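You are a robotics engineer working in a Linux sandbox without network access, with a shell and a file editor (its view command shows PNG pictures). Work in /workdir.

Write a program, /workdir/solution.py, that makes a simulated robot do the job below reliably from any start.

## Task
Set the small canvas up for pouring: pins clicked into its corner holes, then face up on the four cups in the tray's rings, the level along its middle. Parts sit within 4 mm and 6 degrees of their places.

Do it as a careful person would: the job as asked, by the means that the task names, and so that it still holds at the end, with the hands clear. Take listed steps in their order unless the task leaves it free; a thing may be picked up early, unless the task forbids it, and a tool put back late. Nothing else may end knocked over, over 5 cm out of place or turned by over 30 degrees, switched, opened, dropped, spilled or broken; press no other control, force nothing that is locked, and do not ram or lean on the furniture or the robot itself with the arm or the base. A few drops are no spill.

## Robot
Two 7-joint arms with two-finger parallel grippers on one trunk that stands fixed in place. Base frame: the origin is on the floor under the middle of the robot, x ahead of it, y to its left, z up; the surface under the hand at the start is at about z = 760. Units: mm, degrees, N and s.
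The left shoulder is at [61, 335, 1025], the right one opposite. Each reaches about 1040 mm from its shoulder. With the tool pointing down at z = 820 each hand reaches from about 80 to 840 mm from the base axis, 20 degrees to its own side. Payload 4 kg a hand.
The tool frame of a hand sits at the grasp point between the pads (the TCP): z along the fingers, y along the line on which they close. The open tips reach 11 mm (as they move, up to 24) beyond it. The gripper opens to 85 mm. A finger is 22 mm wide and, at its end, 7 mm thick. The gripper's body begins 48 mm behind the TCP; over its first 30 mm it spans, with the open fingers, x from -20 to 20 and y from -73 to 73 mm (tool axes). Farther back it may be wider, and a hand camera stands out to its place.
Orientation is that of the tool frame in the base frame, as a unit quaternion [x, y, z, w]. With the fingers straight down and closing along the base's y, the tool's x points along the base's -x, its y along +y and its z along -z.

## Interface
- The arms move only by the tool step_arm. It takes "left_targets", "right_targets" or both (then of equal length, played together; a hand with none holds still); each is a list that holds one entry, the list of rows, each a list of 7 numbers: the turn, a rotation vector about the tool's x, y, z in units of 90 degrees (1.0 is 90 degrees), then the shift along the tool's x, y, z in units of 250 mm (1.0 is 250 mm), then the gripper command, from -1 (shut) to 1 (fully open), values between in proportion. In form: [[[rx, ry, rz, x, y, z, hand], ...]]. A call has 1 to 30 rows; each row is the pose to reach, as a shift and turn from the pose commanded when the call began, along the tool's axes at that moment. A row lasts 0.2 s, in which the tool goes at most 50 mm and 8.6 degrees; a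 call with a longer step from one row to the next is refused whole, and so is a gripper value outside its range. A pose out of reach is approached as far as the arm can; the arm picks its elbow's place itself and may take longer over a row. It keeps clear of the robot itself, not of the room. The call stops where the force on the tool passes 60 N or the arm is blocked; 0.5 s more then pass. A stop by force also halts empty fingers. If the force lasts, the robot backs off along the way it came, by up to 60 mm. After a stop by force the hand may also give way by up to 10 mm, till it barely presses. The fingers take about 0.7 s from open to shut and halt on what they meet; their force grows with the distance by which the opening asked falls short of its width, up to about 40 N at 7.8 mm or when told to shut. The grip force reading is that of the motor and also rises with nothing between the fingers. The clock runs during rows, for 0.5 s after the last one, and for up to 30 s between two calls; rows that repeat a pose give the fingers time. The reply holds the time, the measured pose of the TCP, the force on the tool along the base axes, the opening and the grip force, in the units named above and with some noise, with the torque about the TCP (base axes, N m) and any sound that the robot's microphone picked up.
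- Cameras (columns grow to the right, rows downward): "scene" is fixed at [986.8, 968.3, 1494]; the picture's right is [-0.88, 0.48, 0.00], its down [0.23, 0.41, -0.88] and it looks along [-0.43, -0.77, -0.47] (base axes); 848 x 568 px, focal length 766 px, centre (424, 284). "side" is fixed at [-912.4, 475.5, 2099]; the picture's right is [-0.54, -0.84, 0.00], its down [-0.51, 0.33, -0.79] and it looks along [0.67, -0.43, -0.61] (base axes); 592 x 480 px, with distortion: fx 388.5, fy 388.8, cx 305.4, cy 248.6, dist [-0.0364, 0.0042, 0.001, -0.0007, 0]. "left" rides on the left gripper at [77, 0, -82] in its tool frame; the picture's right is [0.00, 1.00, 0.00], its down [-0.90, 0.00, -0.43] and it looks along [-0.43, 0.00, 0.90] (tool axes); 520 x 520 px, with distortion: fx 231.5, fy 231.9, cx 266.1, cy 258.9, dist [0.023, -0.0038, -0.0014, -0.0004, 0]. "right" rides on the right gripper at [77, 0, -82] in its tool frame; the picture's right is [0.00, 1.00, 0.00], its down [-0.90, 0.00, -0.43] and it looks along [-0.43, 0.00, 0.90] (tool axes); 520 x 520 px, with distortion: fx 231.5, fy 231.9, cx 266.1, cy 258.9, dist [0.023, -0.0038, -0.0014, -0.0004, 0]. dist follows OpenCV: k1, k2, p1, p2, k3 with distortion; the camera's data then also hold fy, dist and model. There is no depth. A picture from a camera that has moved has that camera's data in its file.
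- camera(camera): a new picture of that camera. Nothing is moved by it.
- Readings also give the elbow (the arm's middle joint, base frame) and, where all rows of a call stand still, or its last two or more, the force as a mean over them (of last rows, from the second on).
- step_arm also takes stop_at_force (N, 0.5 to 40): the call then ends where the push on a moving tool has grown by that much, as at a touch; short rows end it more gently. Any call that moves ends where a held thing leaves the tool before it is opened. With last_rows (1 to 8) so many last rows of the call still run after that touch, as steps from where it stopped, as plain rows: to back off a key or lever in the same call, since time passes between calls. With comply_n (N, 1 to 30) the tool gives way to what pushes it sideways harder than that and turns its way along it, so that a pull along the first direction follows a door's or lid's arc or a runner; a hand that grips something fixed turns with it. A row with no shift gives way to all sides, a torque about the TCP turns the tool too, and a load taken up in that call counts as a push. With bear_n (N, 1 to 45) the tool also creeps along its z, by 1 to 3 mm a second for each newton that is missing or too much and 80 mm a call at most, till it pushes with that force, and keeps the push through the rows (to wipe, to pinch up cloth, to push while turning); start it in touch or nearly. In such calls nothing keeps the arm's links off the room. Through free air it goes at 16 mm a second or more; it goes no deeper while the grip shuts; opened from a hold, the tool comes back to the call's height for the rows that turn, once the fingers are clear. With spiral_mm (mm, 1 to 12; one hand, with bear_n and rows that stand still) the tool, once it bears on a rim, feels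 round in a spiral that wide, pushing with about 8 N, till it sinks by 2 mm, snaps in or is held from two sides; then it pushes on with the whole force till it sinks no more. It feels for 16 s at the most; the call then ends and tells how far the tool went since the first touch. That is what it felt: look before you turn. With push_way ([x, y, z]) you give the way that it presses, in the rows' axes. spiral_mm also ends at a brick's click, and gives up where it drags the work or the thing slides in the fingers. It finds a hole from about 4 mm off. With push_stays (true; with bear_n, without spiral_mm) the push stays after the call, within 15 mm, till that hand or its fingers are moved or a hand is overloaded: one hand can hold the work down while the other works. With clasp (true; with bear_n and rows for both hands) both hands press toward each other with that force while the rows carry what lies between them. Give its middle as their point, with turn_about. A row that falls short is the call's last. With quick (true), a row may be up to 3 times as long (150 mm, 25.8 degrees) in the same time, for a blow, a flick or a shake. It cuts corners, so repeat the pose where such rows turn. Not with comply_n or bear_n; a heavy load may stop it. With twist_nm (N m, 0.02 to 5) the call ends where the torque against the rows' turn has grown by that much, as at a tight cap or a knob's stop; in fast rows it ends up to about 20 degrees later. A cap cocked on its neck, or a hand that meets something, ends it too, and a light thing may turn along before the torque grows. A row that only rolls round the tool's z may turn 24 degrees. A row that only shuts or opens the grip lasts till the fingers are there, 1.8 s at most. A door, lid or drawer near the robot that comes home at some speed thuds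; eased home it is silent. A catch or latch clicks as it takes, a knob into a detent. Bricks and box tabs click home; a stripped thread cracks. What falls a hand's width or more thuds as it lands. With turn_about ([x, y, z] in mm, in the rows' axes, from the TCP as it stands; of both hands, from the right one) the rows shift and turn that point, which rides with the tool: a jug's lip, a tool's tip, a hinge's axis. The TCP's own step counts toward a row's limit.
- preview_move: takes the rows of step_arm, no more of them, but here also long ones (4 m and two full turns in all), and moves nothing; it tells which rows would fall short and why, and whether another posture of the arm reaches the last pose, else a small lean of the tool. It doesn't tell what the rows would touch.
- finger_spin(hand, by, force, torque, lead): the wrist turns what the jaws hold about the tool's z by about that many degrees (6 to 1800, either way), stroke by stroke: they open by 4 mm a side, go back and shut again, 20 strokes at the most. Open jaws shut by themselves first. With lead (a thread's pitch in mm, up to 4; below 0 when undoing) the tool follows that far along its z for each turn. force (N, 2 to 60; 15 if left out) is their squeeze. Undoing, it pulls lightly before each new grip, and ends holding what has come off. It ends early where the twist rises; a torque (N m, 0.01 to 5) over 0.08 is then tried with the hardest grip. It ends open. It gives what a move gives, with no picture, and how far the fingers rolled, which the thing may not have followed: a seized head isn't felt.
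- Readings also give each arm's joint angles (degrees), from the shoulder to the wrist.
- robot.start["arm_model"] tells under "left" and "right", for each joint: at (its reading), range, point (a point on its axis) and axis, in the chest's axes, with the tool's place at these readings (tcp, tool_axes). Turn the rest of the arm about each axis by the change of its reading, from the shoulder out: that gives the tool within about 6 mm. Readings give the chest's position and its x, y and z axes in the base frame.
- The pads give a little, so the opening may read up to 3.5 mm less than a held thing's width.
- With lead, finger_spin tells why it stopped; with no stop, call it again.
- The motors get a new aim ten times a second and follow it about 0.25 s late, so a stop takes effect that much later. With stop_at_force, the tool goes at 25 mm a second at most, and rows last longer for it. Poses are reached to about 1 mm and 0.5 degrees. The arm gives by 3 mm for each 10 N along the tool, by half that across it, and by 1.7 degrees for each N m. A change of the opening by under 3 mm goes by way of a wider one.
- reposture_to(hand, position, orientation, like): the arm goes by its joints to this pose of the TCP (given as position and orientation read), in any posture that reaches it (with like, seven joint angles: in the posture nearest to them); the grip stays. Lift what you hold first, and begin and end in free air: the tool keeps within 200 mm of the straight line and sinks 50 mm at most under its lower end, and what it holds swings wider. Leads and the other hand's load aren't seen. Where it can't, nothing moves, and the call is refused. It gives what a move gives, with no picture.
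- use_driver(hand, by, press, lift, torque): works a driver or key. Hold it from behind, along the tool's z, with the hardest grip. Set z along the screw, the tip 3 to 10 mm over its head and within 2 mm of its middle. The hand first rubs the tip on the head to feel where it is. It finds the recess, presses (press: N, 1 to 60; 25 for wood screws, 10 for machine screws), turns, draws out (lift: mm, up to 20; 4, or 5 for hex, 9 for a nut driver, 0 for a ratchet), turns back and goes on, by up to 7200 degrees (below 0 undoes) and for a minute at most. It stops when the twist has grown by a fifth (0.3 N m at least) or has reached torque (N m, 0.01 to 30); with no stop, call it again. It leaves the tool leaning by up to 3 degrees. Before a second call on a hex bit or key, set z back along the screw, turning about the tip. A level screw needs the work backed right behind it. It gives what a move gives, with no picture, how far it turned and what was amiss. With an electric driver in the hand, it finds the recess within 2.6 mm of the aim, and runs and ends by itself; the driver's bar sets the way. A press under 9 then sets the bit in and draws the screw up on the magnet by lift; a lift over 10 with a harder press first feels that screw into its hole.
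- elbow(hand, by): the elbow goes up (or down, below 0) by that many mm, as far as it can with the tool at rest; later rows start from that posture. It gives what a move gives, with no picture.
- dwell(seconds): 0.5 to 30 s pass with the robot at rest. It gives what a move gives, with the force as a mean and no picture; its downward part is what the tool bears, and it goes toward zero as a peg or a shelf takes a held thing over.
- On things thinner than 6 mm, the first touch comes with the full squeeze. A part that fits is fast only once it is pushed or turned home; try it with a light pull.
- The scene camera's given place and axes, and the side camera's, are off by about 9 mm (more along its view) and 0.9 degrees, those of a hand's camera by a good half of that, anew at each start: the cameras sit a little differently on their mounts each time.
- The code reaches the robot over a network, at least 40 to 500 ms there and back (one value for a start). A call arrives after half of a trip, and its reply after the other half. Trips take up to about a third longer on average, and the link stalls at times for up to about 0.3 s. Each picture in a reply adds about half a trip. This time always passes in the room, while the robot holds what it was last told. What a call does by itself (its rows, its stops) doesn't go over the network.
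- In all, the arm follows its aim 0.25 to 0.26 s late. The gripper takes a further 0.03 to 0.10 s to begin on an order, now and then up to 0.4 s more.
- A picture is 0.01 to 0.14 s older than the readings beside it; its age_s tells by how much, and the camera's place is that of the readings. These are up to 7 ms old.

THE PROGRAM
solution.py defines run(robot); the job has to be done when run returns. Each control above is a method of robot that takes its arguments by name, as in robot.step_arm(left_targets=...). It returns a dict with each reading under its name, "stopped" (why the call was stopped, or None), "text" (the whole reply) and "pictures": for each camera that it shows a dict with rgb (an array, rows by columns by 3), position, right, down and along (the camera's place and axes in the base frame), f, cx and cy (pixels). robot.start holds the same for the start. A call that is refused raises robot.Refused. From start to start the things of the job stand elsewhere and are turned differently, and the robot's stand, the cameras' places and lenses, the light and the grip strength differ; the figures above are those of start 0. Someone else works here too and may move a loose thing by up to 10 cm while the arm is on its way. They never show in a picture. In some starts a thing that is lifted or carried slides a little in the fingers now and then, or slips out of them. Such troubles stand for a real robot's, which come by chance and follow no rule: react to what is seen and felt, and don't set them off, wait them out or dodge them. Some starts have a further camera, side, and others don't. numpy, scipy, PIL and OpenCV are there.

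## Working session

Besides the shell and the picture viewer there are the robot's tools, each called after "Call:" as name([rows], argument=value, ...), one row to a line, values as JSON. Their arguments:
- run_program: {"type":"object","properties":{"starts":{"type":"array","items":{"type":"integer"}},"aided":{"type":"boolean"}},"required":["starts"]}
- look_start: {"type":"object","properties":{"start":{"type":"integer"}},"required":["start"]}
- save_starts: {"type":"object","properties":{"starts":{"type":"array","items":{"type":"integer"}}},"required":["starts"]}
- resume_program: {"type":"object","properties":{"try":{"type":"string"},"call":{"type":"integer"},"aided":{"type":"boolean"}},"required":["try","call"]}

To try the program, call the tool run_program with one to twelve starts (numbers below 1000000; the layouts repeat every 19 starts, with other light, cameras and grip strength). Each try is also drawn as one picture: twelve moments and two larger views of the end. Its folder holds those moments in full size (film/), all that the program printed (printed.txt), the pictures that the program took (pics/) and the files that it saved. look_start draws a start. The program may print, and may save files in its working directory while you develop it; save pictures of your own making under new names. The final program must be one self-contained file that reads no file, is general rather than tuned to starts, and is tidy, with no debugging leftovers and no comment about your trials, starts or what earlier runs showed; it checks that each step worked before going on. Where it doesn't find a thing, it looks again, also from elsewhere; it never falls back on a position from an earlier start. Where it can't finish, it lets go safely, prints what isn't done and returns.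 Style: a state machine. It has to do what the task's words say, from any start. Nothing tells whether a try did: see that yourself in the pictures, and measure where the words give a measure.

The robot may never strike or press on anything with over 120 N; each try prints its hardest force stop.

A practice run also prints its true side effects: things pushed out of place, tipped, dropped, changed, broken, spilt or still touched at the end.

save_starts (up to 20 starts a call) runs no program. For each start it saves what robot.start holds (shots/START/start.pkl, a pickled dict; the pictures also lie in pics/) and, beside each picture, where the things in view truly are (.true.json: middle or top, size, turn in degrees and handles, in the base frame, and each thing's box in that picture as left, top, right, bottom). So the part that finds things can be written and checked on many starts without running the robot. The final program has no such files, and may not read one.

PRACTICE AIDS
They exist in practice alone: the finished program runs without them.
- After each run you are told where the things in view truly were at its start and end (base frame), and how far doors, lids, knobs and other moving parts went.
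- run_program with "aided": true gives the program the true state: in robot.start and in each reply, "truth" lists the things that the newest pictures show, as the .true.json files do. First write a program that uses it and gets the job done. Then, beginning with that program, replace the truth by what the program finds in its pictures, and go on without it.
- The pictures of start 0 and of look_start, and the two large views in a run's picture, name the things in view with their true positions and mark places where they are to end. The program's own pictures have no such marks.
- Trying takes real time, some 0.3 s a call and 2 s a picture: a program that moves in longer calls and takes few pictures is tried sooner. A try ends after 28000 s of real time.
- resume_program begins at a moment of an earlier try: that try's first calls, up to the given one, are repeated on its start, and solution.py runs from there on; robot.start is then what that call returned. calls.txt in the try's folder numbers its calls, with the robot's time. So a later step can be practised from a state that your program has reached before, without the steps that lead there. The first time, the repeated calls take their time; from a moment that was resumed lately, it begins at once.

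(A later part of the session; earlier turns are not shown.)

```bash
cd /workdir && sed -n 60,290p src/k_job.py
```

```text
        except (Setback, ValueError) as setback:        # a fit that degenerates is a setback too
            self.setbacks, self.scene.hovering = self.setbacks + 1, []
            print(f"{self.state.name}: {setback}")
            self.state = State.RECOVER if self.setbacks < self.MOST_SETBACKS else State.GIVE_UP

    # ------------------------------------------------------------ looking round

    def look_round(self):
        """Pictures of the whole table, each time from slightly different places."""
        scene, views = self.scene, []
        shift = 35 * (self.setbacks % 3 > 0) * heading(137.0 * self.setbacks)
        for arm in self.arms:
            self.park(arm)
        for arm in self.arms:
            if arm.held != "canvas":
                for x, y, lean in ((480, 380, 5), (630, 380, 8), (630, 130, 8), (480, 130, 5)):
                    arm.travel(Pose([x, y * arm.sign, 1060] + shift, hand_down(0, lean)), scene.blocks(), rest=2)
                    views.append(arm.look())
                    for holder in self.arms:
                        if holder.held:
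                            views[-1].hide((holder.pose @ holder.hold).out(LOADS[holder.held]))
                if self.other(arm).dazzled and not arm.held and not scene.hovering:
                    views += arm.inspect([600, -250 * arm.sign, BOARD_Z] + shift, 370, scene.blocks(), 4, spin=0.2)
                self.park(arm)
        return views

    def inspect(self, arm, point, distance, count=2):
        """Close pictures from a hand; if its camera is dazzled, the other hand stands in where it can."""
        other = self.other(arm)
        if arm.dazzled and not other.held:
            self.park(arm)
            with suppress(Setback):
                return other.inspect(point, distance, self.scene.blocks(), count)
        self.park(other)
        return arm.inspect(point, distance, self.scene.blocks(), count)

    def look_at_tray(self, distance, count):
        """Closer pictures of the tray, if a hand is free to take them."""
        scene = self.scene
        blocks = scene.blocks() + [Block(scene.tray.p, 0, [200, 500], 860)]
        for arm in sorted(self.free_arms(), key=lambda arm: arm.dazzled):
            views = arm.inspect(scene.tray.p, distance, blocks, count)
            self.park(arm)
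            return views
        return []

    def survey(self):
        scene, views = self.scene, self.look_round()
        if scene.tray is None:
            self.calibrate(find_tray(views))
        scene.board = scene.board or find_board(views)
        require(scene.board, "the board isn't in sight")
        if self.holder("canvas"):
            views += self.look_at_tray(280, 2)
        else:
            scene.canvas = find_canvas(clearest(views), scene.may_hold_canvas, scene.canvas)
            require(scene.canvas, "the canvas isn't in sight")
            scene.cork = find_cork(views, scene.is_work_area, scene.canvas)
            scene.level = None if self.holder("level") else self.search_level(views)
        if not scene.hidden_rings():
            tray = find_tray(views)
            require(tray, "the tray isn't in sight")
            scene.tray = fit(tray_shape, same_way(tray, scene.tray), views, FLAT, (5, 3, 2))[0]
        if not scene.canvas_rests_on_cups():
            scene.cups = self.search_cups(clearest(views))
        if face_down(scene.canvas):
            scene.filled = {corner for corner in range(4) if pin_in_hole(views, scene.hole(corner))}
            self.clicked &= scene.filled
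            scene.pins = find_pins(views, scene.may_hold_loose_pin)
        return State.CHOOSE

    def calibrate(self, tray):
        """Find how each hand camera sits on its mount, from pictures of the tray's rings."""
        require(tray, "the tray isn't in sight")
        blocks = [Block(tray.p, 0, [230, 900], 825), Block(tray.p + [420, 0, 0], 0, [240, 900], 895)]
        for arm in self.arms:
            views = arm.inspect(tray.p, 230, blocks, 5, spin=0.5)
            arm.travel(arm.home, blocks)
            arm.mount[:] = 0
            tray, share = fit(tray_shape, tray, views, [10, 10, 0.2, 0, 0, 4], (14, 8, 4, 2, 2), arm.mount)
            require(share > 0.8, f"the {arm.side} camera's pictures of the tray don't agree")
        self.scene.tray = tray

    def choose(self):
        """The next step, from what is known of the table and the hands."""
        scene = self.scene
        if self.holder("pin"):
            return State.TURN_PIN
        if self.holder("cup"):
            return State.STAND_CUP
        if self.holder("level"):
            return State.LEAVE_LEVEL
        if self.holds_bar():
            return State.PASS_CANVAS
        if face_down(scene.canvas) and len(self.clicked) < 4:
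            return State.PRESS_PIN if scene.filled - self.clicked else State.PICK_PIN
        if not scene.cups_stand() and not scene.hidden_rings():
            return State.PICK_CUP
        if self.holder("canvas"):
            return State.LAY_CANVAS
        if face_down(scene.canvas):
            return State.LIFT_CANVAS
        if not scene.cups_stand() or not sits(scene.canvas, scene.canvas_place(), self.tolerance(State.REGRIP_CANVAS)):
            return State.REGRIP_CANVAS
        if not sits(scene.level, scene.level_place(), self.tolerance(State.LAY_LEVEL)):
            return State.PICK_LEVEL
        return State.FINISH

    def tolerance(self, state):
        """How far off its place a thing may be left: well within what the task allows, but more with each try."""
        return min(2.3 + 0.3 * self.visits[state], 3.8)

    def recover(self):
        """Draw the hands back from whatever they were at."""
        if self.left.held == self.right.held == "canvas" and self.right.holds():
            self.left.held = None
        for arm in self.arms:
            if not arm.holds():
                arm.held = None
                if arm.opening < arm.width + 8:
                    arm.set_fingers(min(OPEN, max(arm.width, arm.grasp_width) + 14))
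                if arm.pose.R[2, 2] > -0.4:
                    arm.move(arm.pose.back(50), Arm.SLOW)
            if arm.pose.p[2] < 920 or arm.pose.R[2, 2] < -0.4 and arm.pose.p[2] < 1000:
                arm.rise(50)
        return State.PASS_CANVAS if self.holds_bar() else State.SURVEY

    def finish(self):
        for arm in self.arms:
            self.park(arm)
        print("The canvas is set up for pouring.")
        return State.DONE

    def give_up(self):
        """Put down what the hands hold, take them away, and tell what is missing."""
        scene = self.scene
        for arm in self.arms:
            try:
                if arm.holds():
                    self.put_down(arm)
                arm.rise(max(0.0, arm.home.p[2] - arm.pose.p[2]))
            except Setback as setback:
                print(f"While letting go: {setback}")
        cups_stand = scene.tray is not None and scene.cups_stand()
        canvas_sits = cups_stand and sits(scene.canvas, scene.canvas_place())
        steps = {"pins in the canvas": len(self.clicked) == 4, "cups in the rings": cups_stand,
                 "canvas on the cups": canvas_sits,
                 "level on the canvas": canvas_sits and sits(scene.level, scene.level_place())}
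        print("Not done:", ", ".join(step for step, done in steps.items() if not done) or "parking the hands")
        return State.DONE

    # ------------------------------------------------------------ taking and leaving

    def take(self, arm, grip, name, still_there):
        """Come down on a thing, look once more, and shut the fingers on it."""
        arm.opening = grip.opening
        arm.travel(grip.tool.raised(45), self.scene.blocks(), then=[grip.tool], rest=2)
        require(arm.dazzled or still_there(arm.look()), f"the {name} has moved")
        require(arm.lower(grip.tool.raised(14), 5) < 4, f"something is in the way to the {name}")
        arm.settle(grip.tool.raised(14))
        require(arm.lower(grip.tool, 4) < 3, f"the fingers don't get round the {name}")
        arm.settle(grip.tool, 1.0)
        self.shut(arm, name, grip, Pose((grip.tool @ grip.hold).p, arm.pose.R @ grip.hold.R))

    def shut(self, arm, name, grip, thing):
        """Shut the fingers on a thing; they draw it to their middle."""
        arm.set_fingers(max(0.0, grip.width - grip.squeeze))
        require(abs(arm.width - grip.width + 1) < grip.play and arm.width > arm.opening + 2,
                f"the fingers missed the {name}")
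        arm.held, arm.hold, arm.grasp_width = name, arm.pose.inv() @ thing, arm.width
        arm.hold.p[1] = grip.hold.p[1]

    def placing(self, arm, pose, opening, yaws=range(0, 360, 15), least=0.3):
        """The tool pose that brings the held thing to a pose with the least turning."""
        options = [replace(grip, merit=-0.05 * arm.pose.gap(grip.tool)[1])
                   for grip in placings(arm.hold, pose, opening, yaws)]
        grips = clear_grips(arm, options, self.scene.blocks(), least, lift=35)
        return first(grips, f"the {arm.held} can't be brought to its place").tool

    def set_down(self, arm, place, force, tolerance):
        """Bring the held thing to a pose from above, until it bears on what is under it. Tells how high it stays."""
        home = place @ arm.hold.inv()
        if arm.lower(home.raised(11), force + 1.5) < 3:
            arm.settle(home.raised(10))
        for tries_left in (3, 2, 1, 0):
            arm.lower(home.raised(-3), force)
            if np.linalg.norm((arm.pose.p - home.p)[:2]) < tolerance or not tries_left:
                return arm.pose.p[2] - home.p[2]
            arm.move(home.shifted([0, 0, max(arm.pose.p[2] - home.p[2], 0) + 6]), Arm.SLOW)

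    def release(self, arm, opening, rise=45):
        """Open the fingers and take them away: a level hand goes back first."""
        arm.held = None
        arm.set_fingers(opening)
        if arm.pose.R[2, 2] > -0.4:
            arm.move(arm.pose.back(50), Arm.SLOW)
        arm.rise(rise)

    def put_down(self, arm):
        """Set the held thing down flat on the freest place in reach. Gives its pose there."""
        thing = arm.pose @ arm.hold
        top = max([*thing.R.T, *-thing.R.T], key=lambda axis: axis[2])
        tool = Pose(R=align(top, UP) @ arm.pose.R)
        tool.p = -(tool @ arm.hold).p * [1, 1, 0] - tool.out(arm.skin())[:, 2].min() * UP
        poses = (tool.shifted(place) for place in self.scene.free_places(thing.p, 80, 0))
        pose = first((pose for pose in poses if reach_ease(arm, pose) > 0), f"there is no place for the {arm.held}")
        arm.travel(pose.raised(40), self.scene.blocks(), then=[pose])
        arm.lower(pose.raised(-3), 2)
        thing = arm.pose @ arm.hold
        self.release(arm, min(OPEN, arm.width + 18))
        return thing

    def holder(self, name):
        return next((arm for arm in self.arms if arm.held == name), None)

    def holds_bar(self):
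        """Whether the left hand holds the canvas from above."""
        return self.left.held == "canvas" and abs(self.left.hold.R[2, 2]) > 0.7

    def free_arms(self):
        return [arm for arm in (self.right, self.left) if not arm.held]

    def other(self, arm):
        return self.right if arm is self.left else self.left

    def park(self, arm):
        """Take a hand out of the way; what it holds stays over the table, and the canvas level."""
        scene = self.scene
        if arm.held == "canvas":
            scene.hovering, laying = [], self.laying(arm, arm.hold)
            require(laying, "the tray is out of reach")
```

```bash
cd /workdir && sed -n 489,700p src/k_job.py; ls runs/042_start398/pics | wc -l; ls runs/042_start398/pics | grep png | tail -130 | tr '\n' ' '
```

```text
        scene.cups.remove(seen)
        corner, blocks = self.free_ring(), scene.blocks()
        scene.cups.append(cup)
        if cup not in scene.loose_cups():
            return State.CHOOSE

        def can_finish(arm, hold):
            require(corner is not None, "no ring is free")
            place = Pose(scene.ring(corner) + CUP_HALF * UP)
            return next(clear_grips(arm, placings(hold, place, 64, range(0, 360, 30)), blocks), None)

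        def still_there(view):
            seen, share = fit(shape_of_cup(cup), cup, [view], [1, 1, 1, 0.3, 0.3, 0], (4, 2))
            return share > 0.35 and seen.gap(cup)[0] < 3

        grips = list(cup_grips(cup) if upright(cup) else tipped_cup_grips(cup))
        arm, grip = first(((arm, grip) for arm in arms for grip in clear_grips(arm, grips, blocks, 2)
                           if not upright(cup) or can_finish(arm, grip.hold)), "the cup can't be taken")
        self.park(self.other(arm))
        self.take(arm, grip, "cup", still_there)
        scene.cups.remove(cup)
        arm.rise(25)
        held_from_above = arm.hold.R[2, 2] < -0.82
        return State.PLACE_CUP if held_from_above else State.STAND_CUP

    def stand_cup(self):
        """Stand the held cup on a free place, or else lay it there with its rim away from the robot."""
        scene, arm = self.scene, self.holder("cup")
        blocks, places = scene.blocks(), scene.free_places(arm.pose.p, 70, 40)[:40]
        lying = rot_z(180) @ CUP_ON_SIDE @ rot_z(-azimuth(arm.hold.R[2]))
        ways = ((np.eye(3), range(0, 360, 20)), (lying, (0, 30, -30)))
        tool = first((grip.tool for axes, yaws in ways for place in places for grip in
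                      clear_grips(arm, placings(arm.hold, Pose(place + CUP_HALF * UP, axes), 72, yaws), blocks, 3)),
                     "there is no free place for the cup")
        arm.travel(tool.raised(22), blocks, then=[tool])
        arm.lower(tool.raised(-4), 1.5)
        scene.cups.append(tool @ arm.hold)
        self.release(arm, 72, 60)
        return State.PICK_CUP

    def place_cup(self):
        scene, arm, corner = self.scene, self.holder("cup"), self.free_ring()
        require(len(scene.cups) == 3, "a cup isn't in sight")
        if corner is None:
            return State.STAND_CUP
        home = self.placing(arm, Pose(scene.ring(corner) + CUP_HALF * UP), 64)
        arm.travel(home.raised(30), scene.blocks(), then=[home], rest=2)
        view = arm.look()
        self.refit_tray([view])
        require(self.look_at_load(arm, [view], cup_shape, [1.5, 1.5, 12, 2, 2, 0], 0.3),
                "the cup isn't where the fingers took it")
        cup = arm.pose @ arm.hold
        place = Pose(scene.ring(corner) + CUP_HALF * UP, align(cup.R[:, 2], UP) @ cup.R)
        self.set_down(arm, place, 3, 1.8)
        self.release(arm, 64, 50)
        scene.cups.append(place)
        scene.cups[-1], share = fit_cup(place, self.inspect(arm, place.p, 205))
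        require(share > 0.55, "the cup doesn't stand where it was put")
        require(scene.cup_in(corner), "the cup isn't down in its ring")
        return State.CHOOSE

    # ------------------------------------------------------------ the canvas

    def laying(self, arm, hold, before=()):
        """The tool pose that lays a canvas on the cups that is held by an edge; None if the arm can't come there."""
        blocks = self.scene.blocks(self.scene.canvas, *self.scene.loose_cups())
        for yaw in (0, 180):
            tool = self.scene.canvas_place() @ Pose(R=rot_z(yaw)) @ hold.inv()
            from_own_side = tool.R[:, 2] @ [0.5, -arm.sign, 0] > 0
            room = clearance(blocks, np.array([tool.back(by).out(hand_points(36)) for by in (0, 25, 50)]))
            if from_own_side and room >= 5 and arm.kin.plan([*before, tool, tool.back(50)])[0] > 0:
                return tool
        return None

    def hand_over_plan(self, hold):
        """Where the left hand offers the canvas, how the right one takes it, and which way round that one turns it."""
        scene, left, right = self.scene, self.left, self.right
        blocks = scene.blocks(scene.canvas)
        for (x, y), yaw, height in product(((20, 250), (-30, 220), (60, 220), (0, 150)), (90, -90), (915, 945)):
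            station = Pose([*scene.bench.out([x, y, 0])[:2], height], rot_z(yaw))
            offer = station @ hold.inv()
            if not next(clear_grips(left, [Grip(offer, 50, hold)], blocks, 10), None):
                continue
            for swing, up, way in product((0, 15, -15, 30, -30), (1, -1), (1, -1)):
                grip = edge_grip(station, 90 + yaw, swing, up)
                poses, skin = rolling(grip.tool, way), np.vstack([hand_points(18), grip.hold.out(LOADS["canvas"])])
                if (clearance(blocks, np.array([pose.out(skin) for pose in poses])) > 15
                        and hands_apart(offer, grip.tool) >= 25
                        and self.laying(right, grip.hold, [grip.tool.back(60), *poses])):
                    return offer, grip, way
        return None

    def lift_canvas(self):
        scene, arm = self.scene, self.left
        self.check_cups(self.inspect(arm, scene.tray.p, 290))
        self.park(self.other(arm))
        self.look_at_canvas()
        canvas = scene.canvas
        grips = clear_grips(arm, bar_grips(canvas), scene.blocks())
        grip = first((grip for grip in grips if self.hand_over_plan(grip.hold)), "the canvas can't be taken")
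        self.take(arm, grip, "canvas",
                  lambda view: fit(canvas_back_shape, canvas, [view], [0.5, 0.5, 0, 0, 0, 0.2], [3])[1] > 0.4)
        scene.canvas = None
        arm.move(arm.pose.raised(12), Arm.SLOW)
        return State.PASS_CANVAS

    def pass_canvas(self):
        """The right hand takes the canvas from the left one and turns it face up."""
        scene, left, right = self.scene, self.left, self.right
        plan = self.hand_over_plan(left.hold)
        require(plan, "the canvas can't be handed over")
        offer, grip, way = plan
        blocks = scene.blocks()
        left.travel(offer, blocks, rest=2)
        right.opening = 56
        right.travel(grip.tool.back(70), blocks, then=rolling(grip.tool, way), rest=2)
        require(self.look_at_load(left, [left.look()], canvas_back_shape, [3, 3, 2, 3, 3, 2], 0.35),
                "the canvas isn't where the fingers took it")
        canvas = left.pose @ left.hold
        self.reach_round_edge(right, canvas @ grip.hold.inv())
        self.shut(right, "canvas", grip, canvas)
        self.release(left, 50, 70)
        left.travel(left.home, blocks + [right.room_taken()])
        right.follow(rolling(right.pose, way), Arm.CARRY)
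        return State.CHOOSE

    def reach_round_edge(self, arm, tool):
        arm.move(tool.back(35), Arm.CARRY)
        require(not arm.move(tool, Arm.SLOW, stop_at_force=4), f"the {arm.side} fingers don't get round the canvas")
        arm.settle(tool, 1.2)

    def lay_canvas(self):
        """One hand lays the canvas on the cups while the other one watches."""
        scene, arm = self.scene, self.holder("canvas")
        watcher, scene.hovering = self.other(arm), []
        home = self.laying(arm, arm.hold)
        require(home, "the tray is out of reach")
        place = home @ arm.hold
        self.park(watcher)
        arm.travel(home.raised(26), scene.blocks(), then=[home], margin=10)
        for _ in range(3):
            before, views = arm.hold, watcher.inspect(place.p, 260, scene.blocks() + [arm.room_taken()])
            require(self.look_at_load(arm, views, canvas_face_shape, [4, 4, 2, 2, 2, 3], 0.5),
                    "the canvas isn't where the fingers took it")
            if max(before.gap(arm.hold)) < 1.5:
                break
            arm.move((place @ arm.hold.inv()).raised(14), Arm.SLOW)
        require(self.set_down(arm, place, 1.5, 1.4) < 6, "something is in the way of the canvas")
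        scene.canvas = arm.pose @ arm.hold
        self.release(arm, 36, 90)
        return State.CHECK

    def check_cups(self, views):
        """Make sure that the cups still stand in their rings."""
        scene = self.scene
        if not scene.hidden_rings():
            self.refit_tray(views)
            for cup in scene.cups:
                seen, share = fit(cup_shape, cup, views, [1, 1, 0.3, 1, 1, 0], (3, 2))
                require(share > 0.35 and seen.gap(cup)[0] < 4, "a cup has left its ring")

    def check(self):
        """Measure how canvas and level sit."""
        scene = self.scene
        views = self.inspect(self.left, scene.canvas_place().p, 260, 3)
        canvas, share = refit(canvas_face_shape, scene.canvas, views, [4, 4, 2, 2, 2, 3])
        require(share > 0.5, "the canvas isn't where it was put")
        scene.canvas = canvas
        if sits(scene.level, scene.level_place(), 30, 30):
            scene.level = self.search_level(views, centre=canvas.p[:2], half=(130, 130))
            require(scene.level, "the level isn't where it was put")
        return State.CHOOSE

    def regrip_canvas(self):
        """Take the canvas again that lies face up, but not in its place."""
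        scene = self.scene
        views = self.inspect(self.left, scene.canvas.p, 270, 3)
        canvas, share = refit(canvas_face_shape, scene.canvas, views, [4, 4, 3, 3, 3, 3])
        require(share > 0.5, "the canvas is no longer where it was seen")
        scene.canvas, flat = canvas, Pose(canvas.p, align(canvas.R[:, 2], -UP) @ canvas.R)
        blocks, lift = scene.blocks(canvas), max(20, scene.canvas_place().p[2] + 15 - canvas.p[2])

        def can_finish(arm, grip):
            lifted = flat.raised(lift) @ grip.hold.inv()
            way = [grip.tool.back(70), grip.tool.back(35), grip.tool, grip.tool.toward(lifted, 0.5), lifted]
            return hand_room(blocks, way, [grip.opening] * 3 + [22] * 2).min() > -2 and self.laying(arm, grip.hold, way)

        options = ((arm, grip) for least in (3, 0) for arm in (self.right, self.left)
                   for grip in clear_grips(arm, edge_grips(canvas), blocks, least) if can_finish(arm, grip))
        arm, grip = first(options, "the canvas's edge is out of reach")
        self.park(self.other(arm))
        arm.opening = grip.opening
        arm.travel(grip.tool.back(70), scene.blocks(), then=[grip.tool], margin=10)
        self.reach_round_edge(arm, grip.tool)
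        arm.set_fingers(0)
        arm.move(flat.raised(lift) @ grip.hold.inv(), Arm.SLOW)
        self.shut(arm, "canvas", grip, arm.pose @ grip.hold)
        cups_are_sure, scene.canvas = scene.canvas_rests_on_cups(), None
        return State.LAY_CANVAS if cups_are_sure else State.SURVEY

    # ------------------------------------------------------------ the level

    def search_level(self, views, **area):
        """The level on the face-up canvas, or else on table, board or tray."""
        canvas, may_lie = self.scene.canvas, self.scene.is_work_area
        finds = [find_level(views, may_lie, self.scene.support, **area)]
        if canvas and not face_down(canvas):
            finds.append(find_level(views, may_lie, lambda _: canvas.p[2] + CANVAS[2], canvas.p[:2], half=(130, 130)))
        level, merit = best_of(finds)
        return level if merit > 0.65 else None

    def level_standings(self, arm, hold):
312
082_left.png 086_left.png 096_left.png 109_left.png 111_left.png 120_left.png 122_left.png 124_left.png 127_left.png 136_left.png 141_left.png 143_left.png 147_left.png 149_left.png 151_left.png 155_left.png 170_left.png 182_left.png 184_left.png 186_left.png 190_left.png 202_left.png 207_left.png 209_left.png 211_left.png 214_left.png 217_left.png 220_left.png 232_left.png 244_left.png 247_left.png 258_left.png 260_left.png 262_left.png 266_left.png 280_left.png 282_left.png 284_left.png 286_left.png 289_right.png 291_right.png 293_right.png 295_right.png 299_left.png 301_left.png 303_left.png 306_left.png 309_left.png 311_left.png 322_left.png 333_right.png 335_right.png 337_right.png 346_right.png 352_left.png 354_left.png 356_left.png 358_left.png 362_right.png 364_right.png 366_right.png 368_right.png 377_right.png 380_right.png 382_right.png 390_right.png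 397_left.png 399_left.png 401_left.png 403_left.png 406_right.png 408_right.png 410_right.png 412_right.png 421_right.png 423_right.png 425_right.png 434_right.png 441_left.png 443_left.png 445_left.png 447_left.png 450_right.png 452_right.png 454_right.png 456_right.png 465_right.png 467_right.png 469_right.png 477_right.png 484_right.png 487_right.png 489_right.png 491_right.png 494_right.png 502_right.png 508_right.png 510_right.png 512_right.png 515_right.png 518_right.png 527_right.png 534_right.png 536_right.png 538_right.png 540_right.png 542_right.png 550_right.png 560_right.png 562_right.png 566_left.png 568_left.png 571_left.png 575_left.png 578_left.png 587_left.png 598_left.png 602_left.png 605_left.png 607_left.png 618_left.png 620_left.png 622_left.png 625_right.png 627_right.png 629_right.png 637_right.png 648_left.png 651_left.png 653_left.png 
```

```bash
cd /workdir && cat src/e_fit.py; grep -n "def tray_shape" -B3 -A45 src/f_things.py; cat t46.py t47.py t13.py | head -90
```

```text
# ---------------------------------------------------------------- fitting shapes to pictures

# A shape is a function of the eye's place in the shape's frame. It lists the edges in sight as
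# (tone, edge), where an edge holds points, their tangents and points on the tone's bright side.
# With the tone "any", either side may be the bright one.

def circle(centre, radius, count, outward=True):
    ring = heading(np.arange(count) * 360 / count)
    return np.array([centre + radius * ring, np.cross(UP, ring), centre + (radius - 2 * outward + 1) * ring])


def line(a, b, bright, spacing=6.0):
    a, b = np.array(a, float), np.array(b, float)
    count = max(2, int(np.linalg.norm(b - a) / spacing))
    points = a + np.linspace(0.5, count - 0.5, count)[:, None] / count * (b - a)
    return np.array([points, 0 * points + unit(b - a), points + unit(bright)])


def rectangle(half_x, half_y, z, spacing=6.0, outward=True):
    corners = np.array([[1, 1, 1], [-1, 1, 1], [-1, -1, 1], [1, -1, 1]]) * [half_x, half_y, z]
    return np.hstack([line(a, b, np.cross(UP, b - a) * (2 * outward - 1), spacing)
                      for a, b in zip(corners, np.roll(corners, -1, 0))])


def box_outline(half, eye, spacing=6.0, ends=True):
    """The edges of a box that border its faces in sight; without `ends` its x faces don't count."""
    half, edges = np.array(half, float), []
    for i, j, k in ((0, 1, 2), (1, 2, 0), (2, 0, 1)):
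        for sj, sk in ((1, 1), (1, -1), (-1, 1), (-1, -1)):
            facing = [sign * eye[axis] > half[axis] and (ends or axis > 0) for axis, sign in ((j, sj), (k, sk))]
            if facing[0] != facing[1]:
                along, sides = np.eye(3)[i] * half[i], (np.eye(3)[j] * sj, np.eye(3)[k] * sk)
                middle = (sides[0] + sides[1]) * half
                edges.append(line(middle - along, middle + along, -sides[int(facing[0])], spacing))
    return np.hstack(edges) if edges else np.zeros((3, 0, 3))


def trace(view, shape, pose, reach):
    """Look up to `reach` pixels across each edge. Gives the points, normals, pixels found and their weights.

    What is lost in the glare of a dazzled camera is left out.
    """
    found = []
    steps = np.arange(-reach - 1, reach + 1.1, 0.5)
    for tone, (points, tangents, bright) in shape(pose.into(view.eye.p)):
        pixels, ahead, inner = (view.project(pose.out(p)) for p in (points, points + 0.5 * tangents, bright))
        normals = unit(ahead - pixels)[:, ::-1] * [1, -1]
        normals *= np.where((normals * (pixels - inner)).sum(1, keepdims=True) < 0, -1, 1)
        seen = view.sees(pixels - 2 * normals) & view.sees(pixels + 2 * normals)
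        points, pixels, normals = points[seen], pixels[seen], normals[seen]
        values = sample(view.tone(tone), pixels[:, None] + steps[:, None] * normals[:, None])
        fall = values[:, :-2] - values[:, 2:]
        fall = np.abs(fall) if tone == "any" else fall
        inner_fall = fall[:, 1:-1]
        peaks = np.where((inner_fall >= fall[:, :-2]) & (inner_fall >= fall[:, 2:]), np.maximum(inner_fall, 0), 0)
        best = (np.sqrt(peaks) * np.exp(-0.6 * (steps[2:-2] / reach) ** 2)).argmax(1)
        index = np.arange(len(best))
        shift = steps[best + 2] + 0.5 * peak_offset(*(fall[index, best + i] for i in range(3)))
        weights = ramp(peaks[index, best], 3, 12)
        lost = view.dazzled & (weights < 0.6) & (sample(view.tone("white"), pixels) > 230)
        found.append([part[~lost] for part in (points, normals, pixels + shift[:, None] * normals, weights)])
    return [np.concatenate(part) for part in zip(*found)]


def fit(shape, guess, views, slack, reaches=(8, 4, 2, 2), mount=None):
    """The pose near the guess that lays the shape's edges on those in the pictures, and the share of them that hold.

    `slack` tells how far the guess may be off, in mm and degrees along its own axes.
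    A camera's `mount` that is given is corrected too.
    """
    slack = np.concatenate([slack, [] if mount is None else [6, 6, 6, 0.7, 0.7, 0.7]])
    free = np.flatnonzero(slack)

    def posed(x):
        change = np.zeros(len(slack))
        change[free] = x * slack[free]
        if mount is not None:
            mount[:] = change[6:]
        return guess.nudged(change[:6])

    def misses(x):
        pose = posed(x)
        return np.concatenate([((view.project(pose.out(points)) - pixels) * normals).sum(1)
                               for view, (points, normals, pixels, _) in zip(views, traces)])

    x = np.zeros(len(free))
    if mount is not None:
        x[-6:] = mount / slack[-6:]
    for reach in reaches:
        traces = [trace(view, shape, posed(x), reach) for view in views]
        weights = np.concatenate([[]] + [t[3] for t in traces])
        if len(weights) < 12:
            return guess, 0.0
        x = robust_solve(lambda x: misses(x) * weights, x, reach / 5)
    expected = 0.8 if all(view.dazzled for view in views) else 1.0
    return posed(x), float(np.mean((np.abs(misses(x)) < 0.9) * weights)) / expected


def best_of(fits):
    """Of several (pose, merit) pairs, the one with the most merit."""
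    return max(fits, key=lambda pair: pair[1], default=(None, 0.0))


def refit(shape, guess, views, slack, good=0.85):
    """Fit with an ever wider search, until the shape holds well."""
    fits = []
    for reaches in ((2.5, 2), (5, 3, 2), (9, 5, 3, 2), (16, 9, 5, 3, 2)):
        fits.append(fit(shape, guess, views, slack, reaches))
        if fits[-1][1] >= good:
            break
    return best_of(fits)


def robust_solve(residuals, x, scale, rounds=8):
    """Least squares that gives little heed to residuals beyond `scale`; x is expected within about 1 of zero."""
    for _ in range(rounds):
        now = residuals(x)
        slopes = np.array([(residuals(x + 1e-3 * e) - now) / 1e-3 for e in np.eye(len(x))]).T
        change = np.zeros(len(x))
        for _ in range(6):
            heed = slopes.T / (1 + ((now + slopes @ change) / scale) ** 2)
            change = -np.linalg.solve(heed @ slopes + np.eye(len(x)), heed @ now + x)
        x = x + change
        if np.abs(slopes @ change).max() < 0.05:
            break
    return x


22-    return thing @ Pose(R=rot_z(180)) if turned else thing
23-
24-
25:def tray_shape(eye):
26-    """The four rings, which are oval in section."""
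27-    core, tangents, _ = np.hstack([circle(centre + (RING_Z - BOARD_Z - TRAY[2]) * UP, RING_RADIUS, 36)
28-                                   for centre in CORNERS])
29-    across = unit(np.cross(tangents, core - eye)) * [1.95, 1.95, 3.2]
30-    return [("warm", np.hstack([[core + side * across, tangents, core] for side in (1, -1)]))]
31-
32-
33-def board_shape(eye):
34-    return [("blue", box_outline(BOARD, eye, 12))]
35-
36-
37-def cork_shape(eye):
38-    return [("warm", box_outline(CORK, eye))]
39-
40-
41-def canvas_back_shape(eye):
42-    """The canvas with its z out of the back: the wood's border and the holes."""
43-    holes = [circle(corner + CANVAS[2] * UP, 2.3, 8) for corner in CORNERS]
44-    return [("wood", rectangle(CANVAS[0] - BORDER, CANVAS[1] - BORDER, CANVAS[2], 5)), ("dark", np.hstack(holes))]
45-
46-
47-def corner_shape(corner):
48-    """The part of the canvas's back round one of its holes."""
49-    return lambda eye: [(tone, edge[:, np.linalg.norm(edge[0] - CORNERS[corner], axis=1) < 50])
50-                        for tone, edge in canvas_back_shape(eye)]
51-
52-
53-def canvas_face_shape(eye):
54-    return [("white", box_outline(CANVAS, eye))]
55-
56-
57-def cup_shape(eye):
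58-    rim = circle((1 - CUP_HALF) * UP, CUP_RIM, 48)
59-    wall_in_sight = ((eye - rim[0]) * (rim[0] - rim[2] + CUP_TAPER * UP)).sum(1) > 0
60-    return [("white", np.hstack([circle(CUP_HALF * UP, CUP_TOP, 40), rim[:, wall_in_sight]]))]
61-
62-
63-def tipped_cup_shape(eye):
64-    """The whole outline of a cup, against a ground that may be darker or lighter."""
65-    ends = [circle(z * UP, radius, 40) for z, radius in ((CUP_HALF, CUP_TOP), (1 - CUP_HALF, CUP_RIM))]
66-    facing = ((eye - ends[0][0]) * (ends[0][0] - ends[0][2] + CUP_TAPER * UP)).sum(1)
67-    edges = [end[:, (facing > 0) != (sign * eye[2] > CUP_HALF)] for end, sign in zip(ends, (1, -1))]
68-    spread = (CUP_TOP - CUP_TAPER * (eye[2] - CUP_HALF)) / max(np.hypot(*eye[:2]), 1.0)
69-    for sign in (1, -1) if abs(spread) < 1 else ():
70-        side = heading(azimuth(eye) + sign * np.degrees(np.arccos(spread)))
from dev import *
def load(run,n):
    j=pickle.loads(pickle.load(open(f'runs/{run}/states.pkl','rb'))[n][1]); return j
if __name__=='__main__':
    import lib
    j=load('026_start4012',447); sc=j.scene; arm=j.right; hold=arm.hold; print(hold.p,hold.R)
    for x, y, yaw in product((-1, 1), (-1, 1), (0, 90, 180, 270)):
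        held_end = rot_z(yaw)[:, 0] * np.sign(hold.inv().p[0])
        place = np.array([x, y, 0]) * (CANVAS - 30) * np.abs(np.cross(UP, held_end)) + held_end * (CANVAS - 39)
        t=sc.level_place() @ Pose(place, rot_z(yaw)) @ hold.inv()
        print(x,y,yaw,t.p.round(),t.R[:,2].round(1),t.R[:,0].round(1),hand_room(sc.blocks(),[t,t],[46,39]).round(1),[reach_ease(a,t) for a in j.arms])
from t46 import *
from t13 import *
def views(run,j,a,b):
    from PIL import Image
    P=pickle.load(open(f'runs/{run}/views.pkl','rb'))
    files=sorted(f for f in glob.glob(f'runs/{run}/pics/*.png') if f.endswith(('left.png','right.png')) and not os.path.basename(f).startswith('000'))
    M={'left':j.left.mount,'right':j.right.mount}
    return [View(dict(p,rgb=np.array(Image.open(f).convert('RGB'))),p['tcp'],M[p['hand']],p['width']) for p,f in zip(P,files[-len(P):]) if a<=p['call']<=b]
def fm(P): return 'None' if P is None else '<%.1f %.1f %.1f y%.1f e%.1f z%.1f>'%(*P.p,P.yaw,np.degrees(np.arcsin(np.clip(P.R[2,0],-1,1))),angle_between(P.R[:,2],UP))
if __name__=='__main__':
    run='026_start3027'; j=load(run,473)
    for a,b in((473,492),(501,521)):
        V=views(run,j,a,b); print(len(V))
        for p,s in canvas_fits(V): print(fm(p),round(s,2))
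        print('prior',[fm(x) if isinstance(x,Pose) else x for x in refit(canvas_face_shape,j.scene.canvas,V,[4,4,2,2,2,3])])
    ch=Chart(V,864,half=(260,500)); im=ch.mean(ch.layers(lambda v:v.tone('white')))
    top=cv2.resize(cv2.cvtColor(np.clip(im,0,255).astype(np.uint8),cv2.COLOR_GRAY2RGB)[::-1,::-1],(1040,520))
    sheet([top,np.hstack([V[2].rgb,V[6].rgb])],1)
from dev import *
def crop(v,P,half,size):
    c=np.round(v.project(np.array(P,float))).astype(int); im=cv2.copyMakeBorder(v.rgb,200,200,200,200,cv2.BORDER_CONSTANT)
    return cv2.resize(im[c[1]+200-half:c[1]+200+half,c[0]+200-half:c[0]+200+half],(size,size),interpolation=cv2.INTER_CUBIC)
def sheet(ims,n,name='v/a.png'):
    ims=list(ims)
    while len(ims)%n: ims.append(ims[0]*0)
    cv2.imwrite(name,np.vstack([np.hstack(ims[i:i+n]) for i in range(0,len(ims),n)])[...,::-1])
if __name__=='__main__':
    ims=[]
    for s,tag,name,half in((3,'level0','pocket level',105),(18,'level0','pocket level',105),(18,'canvas0','small canvas',135)):
        V,M=views_of(RUNS[s]); ims+=[crop(v,things(s,name)[0]['centre'],half,400) for v in V if v.tag==tag]
    P=[]
    for s,k in((9,2),(9,0),(6,0),(17,0)):
        V,M=views_of(RUNS[s]); P+=[crop(v,things(s,'giant push pin')[k]['centre'],40,200) for v in V if v.tag==f'pin{k}']
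    ims+=[np.vstack([np.hstack(P[i:i+2]),np.hstack(P[i+2:i+4])]) for i in(0,4)]
    sheet(ims,4)
def overlay(v,shape,P,half,size,reach=3,centre=None):
    ctr=P.p if centre is None else centre
    im=crop(v,ctr,half,size); c=np.round(v.project(ctr)); k=size/2/half
    pts,n,px,w=trace(v,shape,P,reach); m=v.project(P.out(pts))
    f=lambda p:tuple(int(x) for x in np.round(((p-c+half+.5)*k-.5)*16))
    for a,b,ww in zip(m,px,w):
        cv2.circle(im,f(b),20,(255,0,255) if ww>.5 else (0,0,0),-1,shift=4); cv2.circle(im,f(a),14,(0,255,0),-1,shift=4)
    return im
```

```bash
cd /workdir && timeout 60 python -c "
import cv2,numpy as np
fs=['346','390','434','477','502','527']
ims=[cv2.putText(cv2.imread(f'runs/042_start398/pics/{f}_right.png'),f,(10,30),0,1,(0,0,255),2) for f in fs]
cv2.imwrite('v/a.png',np.vstack([np.hstack(ims[:3]),np.hstack(ims[3:])]))
"; cat runs/042_start398/pics/346_right.json; cat src/d_view.py | head -120
```

```text
{"position": [790.1, 145.3, 957.4], "right": [0.7101, -0.7041, 0.0004], "down": [-0.7018, -0.7078, -0.0805], "along": [0.0569, 0.057, -0.9968], "f": 231.5, "cx": 266.1, "cy": 258.9, "fy": 231.9, "dist": [0.023, -0.0038, -0.0014, -0.0004, 0], "model": "radial", "age_s": 0.041}# ---------------------------------------------------------------- pictures

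CAMERA_PLACE = np.array([77.0, 0.0, -81.0])
CAMERA_AXES = Rotation.from_matrix(np.array([[0, 1, 0], [-0.9026, 0, -0.4304], [-0.4304, 0, 0.9026]]).T).as_matrix()
USUAL_TINT = np.array([1.03, 1.0, 0.96])


def sample(image, pixels):
    pixels = np.asarray(pixels)
    return ndimage.map_coordinates(image, [pixels[..., 1], pixels[..., 0]], order=1, mode="nearest")


def ramp(values, zero, one):
    return np.clip((values - zero) / (one - zero), 0, 1)


def peak_offset(left, middle, right):
    """Where a parabola through three evenly spaced values has its top."""
    return np.clip(0.5 * (left - right) / np.minimum(left - 2 * middle + right, -1e-6), -1, 1)


def colour_cast(rgb):
    """How a camera's tint differs from the usual one, from a picture in which the grey table fills a good part."""
    pixels = np.asarray(rgb, float).reshape(-1, 3)
    pixels = pixels[(pixels.max(1) < 250) & (pixels[:, 1] > 0.9 * pixels.mean())]
    tints, cast = pixels / pixels[:, 1:2] / USUAL_TINT, np.ones(3)
    for spread in (0.2, 0.12, 0.06):
        cast = np.median(np.vstack([cast, tints[np.abs(tints - cast).max(1) < spread]]), 0)
    return np.clip(cast, 0.88, 1.12)


def developed(rgb, cast):
    """A picture without its camera's cast, and brightened if it is dark."""
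    gains = cast.max() / cast * max(1.0, 100 / np.mean(rgb))
    return np.minimum(np.asarray(rgb) * gains + 0.5, 255).astype(np.uint8)


class View:
    """One picture of a hand camera. `mount` holds that camera's six corrections and is shared.

    A `dazzled` camera is so overexposed that it can't tell pale things from a pale ground.
    """

    def __init__(self, picture, tcp, mount, opening, dazzled=False):
        self.rgb, self.dazzled = np.asarray(picture["rgb"]), dazzled
        axes = np.array([picture["right"], picture["down"], picture["along"]], float).T
        self.tool = Pose(tcp, Rotation.from_matrix(axes).as_matrix() @ CAMERA_AXES.T)
        self.mount = mount
        self.focal = np.array([picture["f"], picture.get("fy", picture["f"])], float)
        self.centre = np.array([picture["cx"], picture["cy"]], float)
        self.dist = np.array(picture.get("dist", np.zeros(5)), float)
        self.size = np.array(self.rgb.shape[1::-1])
        self.tone, self.colour = lru_cache(self._tone), lru_cache(self._colour)
        self.open_sight, finger = np.ones(self.rgb.shape[:2], np.float32), finger_points(opening)
        for part in (finger, finger * [1, -1, 1], grid([-20, 20], [-45, 45], [-46, -80])):
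            self.hide(self.tool.out(part))

    @property
    def eye(self):
        return self.tool @ Pose(CAMERA_PLACE, CAMERA_AXES).nudged(self.mount)

    def project(self, points):
        c = self.eye.into(points)
        depth = np.maximum(c[..., 2], 1.0)
        x, y = np.clip(c[..., 0] / depth, -1.8, 1.8), np.clip(c[..., 1] / depth, -1.8, 1.8)
        k1, k2, p1, p2, k3 = self.dist
        r2 = x * x + y * y
        radial = 1 + r2 * (k1 + r2 * (k2 + r2 * k3))
        u = x * radial + 2 * p1 * x * y + p2 * (r2 + 2 * x * x)
        v = y * radial + 2 * p2 * x * y + p1 * (r2 + 2 * y * y)
        return np.stack([u, v], -1) * self.focal + self.centre

    def rays(self, pixels):
        """Lines of sight in the base frame."""
        if len(pixels) == 0:
            return np.zeros((0, 3))
        xy = cv2.undistortPoints(((pixels - self.centre) / self.focal)[:, None], np.eye(3), self.dist)[:, 0]
        return unit(np.c_[xy, np.ones(len(xy))]) @ self.eye.R.T

    def inside(self, pixels, border=3):
        return ((pixels >= border) & (pixels < self.size - 1 - border)).all(-1)

    def sees(self, pixels):
        """Which pixels lie in the picture and are not hidden."""
        return self.inside(pixels) & (sample(self.open_sight, pixels) > 0.9)

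    def hide(self, corners):
        """From now on, don't heed the part of the picture that a convex body covers."""
        hull = cv2.convexHull(np.round(self.project(corners)).astype(np.int32))
        cv2.fillConvexPoly(self.open_sight, hull, 0.0)
        cv2.polylines(self.open_sight, [hull], True, 0.0, 5)

    @cached_property
    def planes(self):
        return cv2.GaussianBlur(self.rgb.astype(np.float32), (0, 0), 0.7).transpose(2, 0, 1).copy()

    @property
    def tints(self):
        """Warmth (how far red leads over blue), and hue from 0 (red) to 1 (yellow)."""
        r, g, b = self.planes
        return (r - b) / (r + 20), (g - b) / np.maximum(r - b, 1)

    def _tone(self, name):
        """A grey picture in which things of one colour stand out bright."""
        r, g, b = self.planes
        return {"white": lambda: np.minimum(r, b), "any": lambda: np.minimum(r, b), "dark": lambda: -g,
                "warm": lambda: r - b, "wood": lambda: -b, "blue": lambda: -r, "red": lambda: r - g,
                "yellow": lambda: 200 * (g - b) / (g + b + 60)}[name]()

    def _colour(self, name):
        """From 0 to 1, how surely each pixel has that colour."""
        warmth, hue = self.tints
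        r, g, b = self.planes
        return {"orange": lambda: ramp(warmth, 0.1, 0.3) * ramp(hue, 0.05, 0.12) * ramp(hue, 0.62, 0.5),
                "wood": lambda: ramp(warmth, 0.1, 0.3) * ramp(hue, 0.3, 0.45) * ramp(warmth, 0.7, 0.6),
                "yellow": lambda: ramp(warmth, 0.22, 0.36) * ramp(hue, 0.62, 0.72) * ramp(warmth + hue, 1.1, 1.25),
                "green": lambda: ramp((g - b) / (g + 20), 0.3, 0.45) * ramp((g - r) / (g + 20), 0.0, 0.08),
                "blue": lambda: ramp(warmth, -0.12, -0.25),
                "red": lambda: ramp((r - g) / (r + 20), 0.26, 0.4) * ramp(warmth, 0.2, 0.3) * ramp(hue, 0.18, 0.1),
                }[name]()
```

View /workdir/v/a.png

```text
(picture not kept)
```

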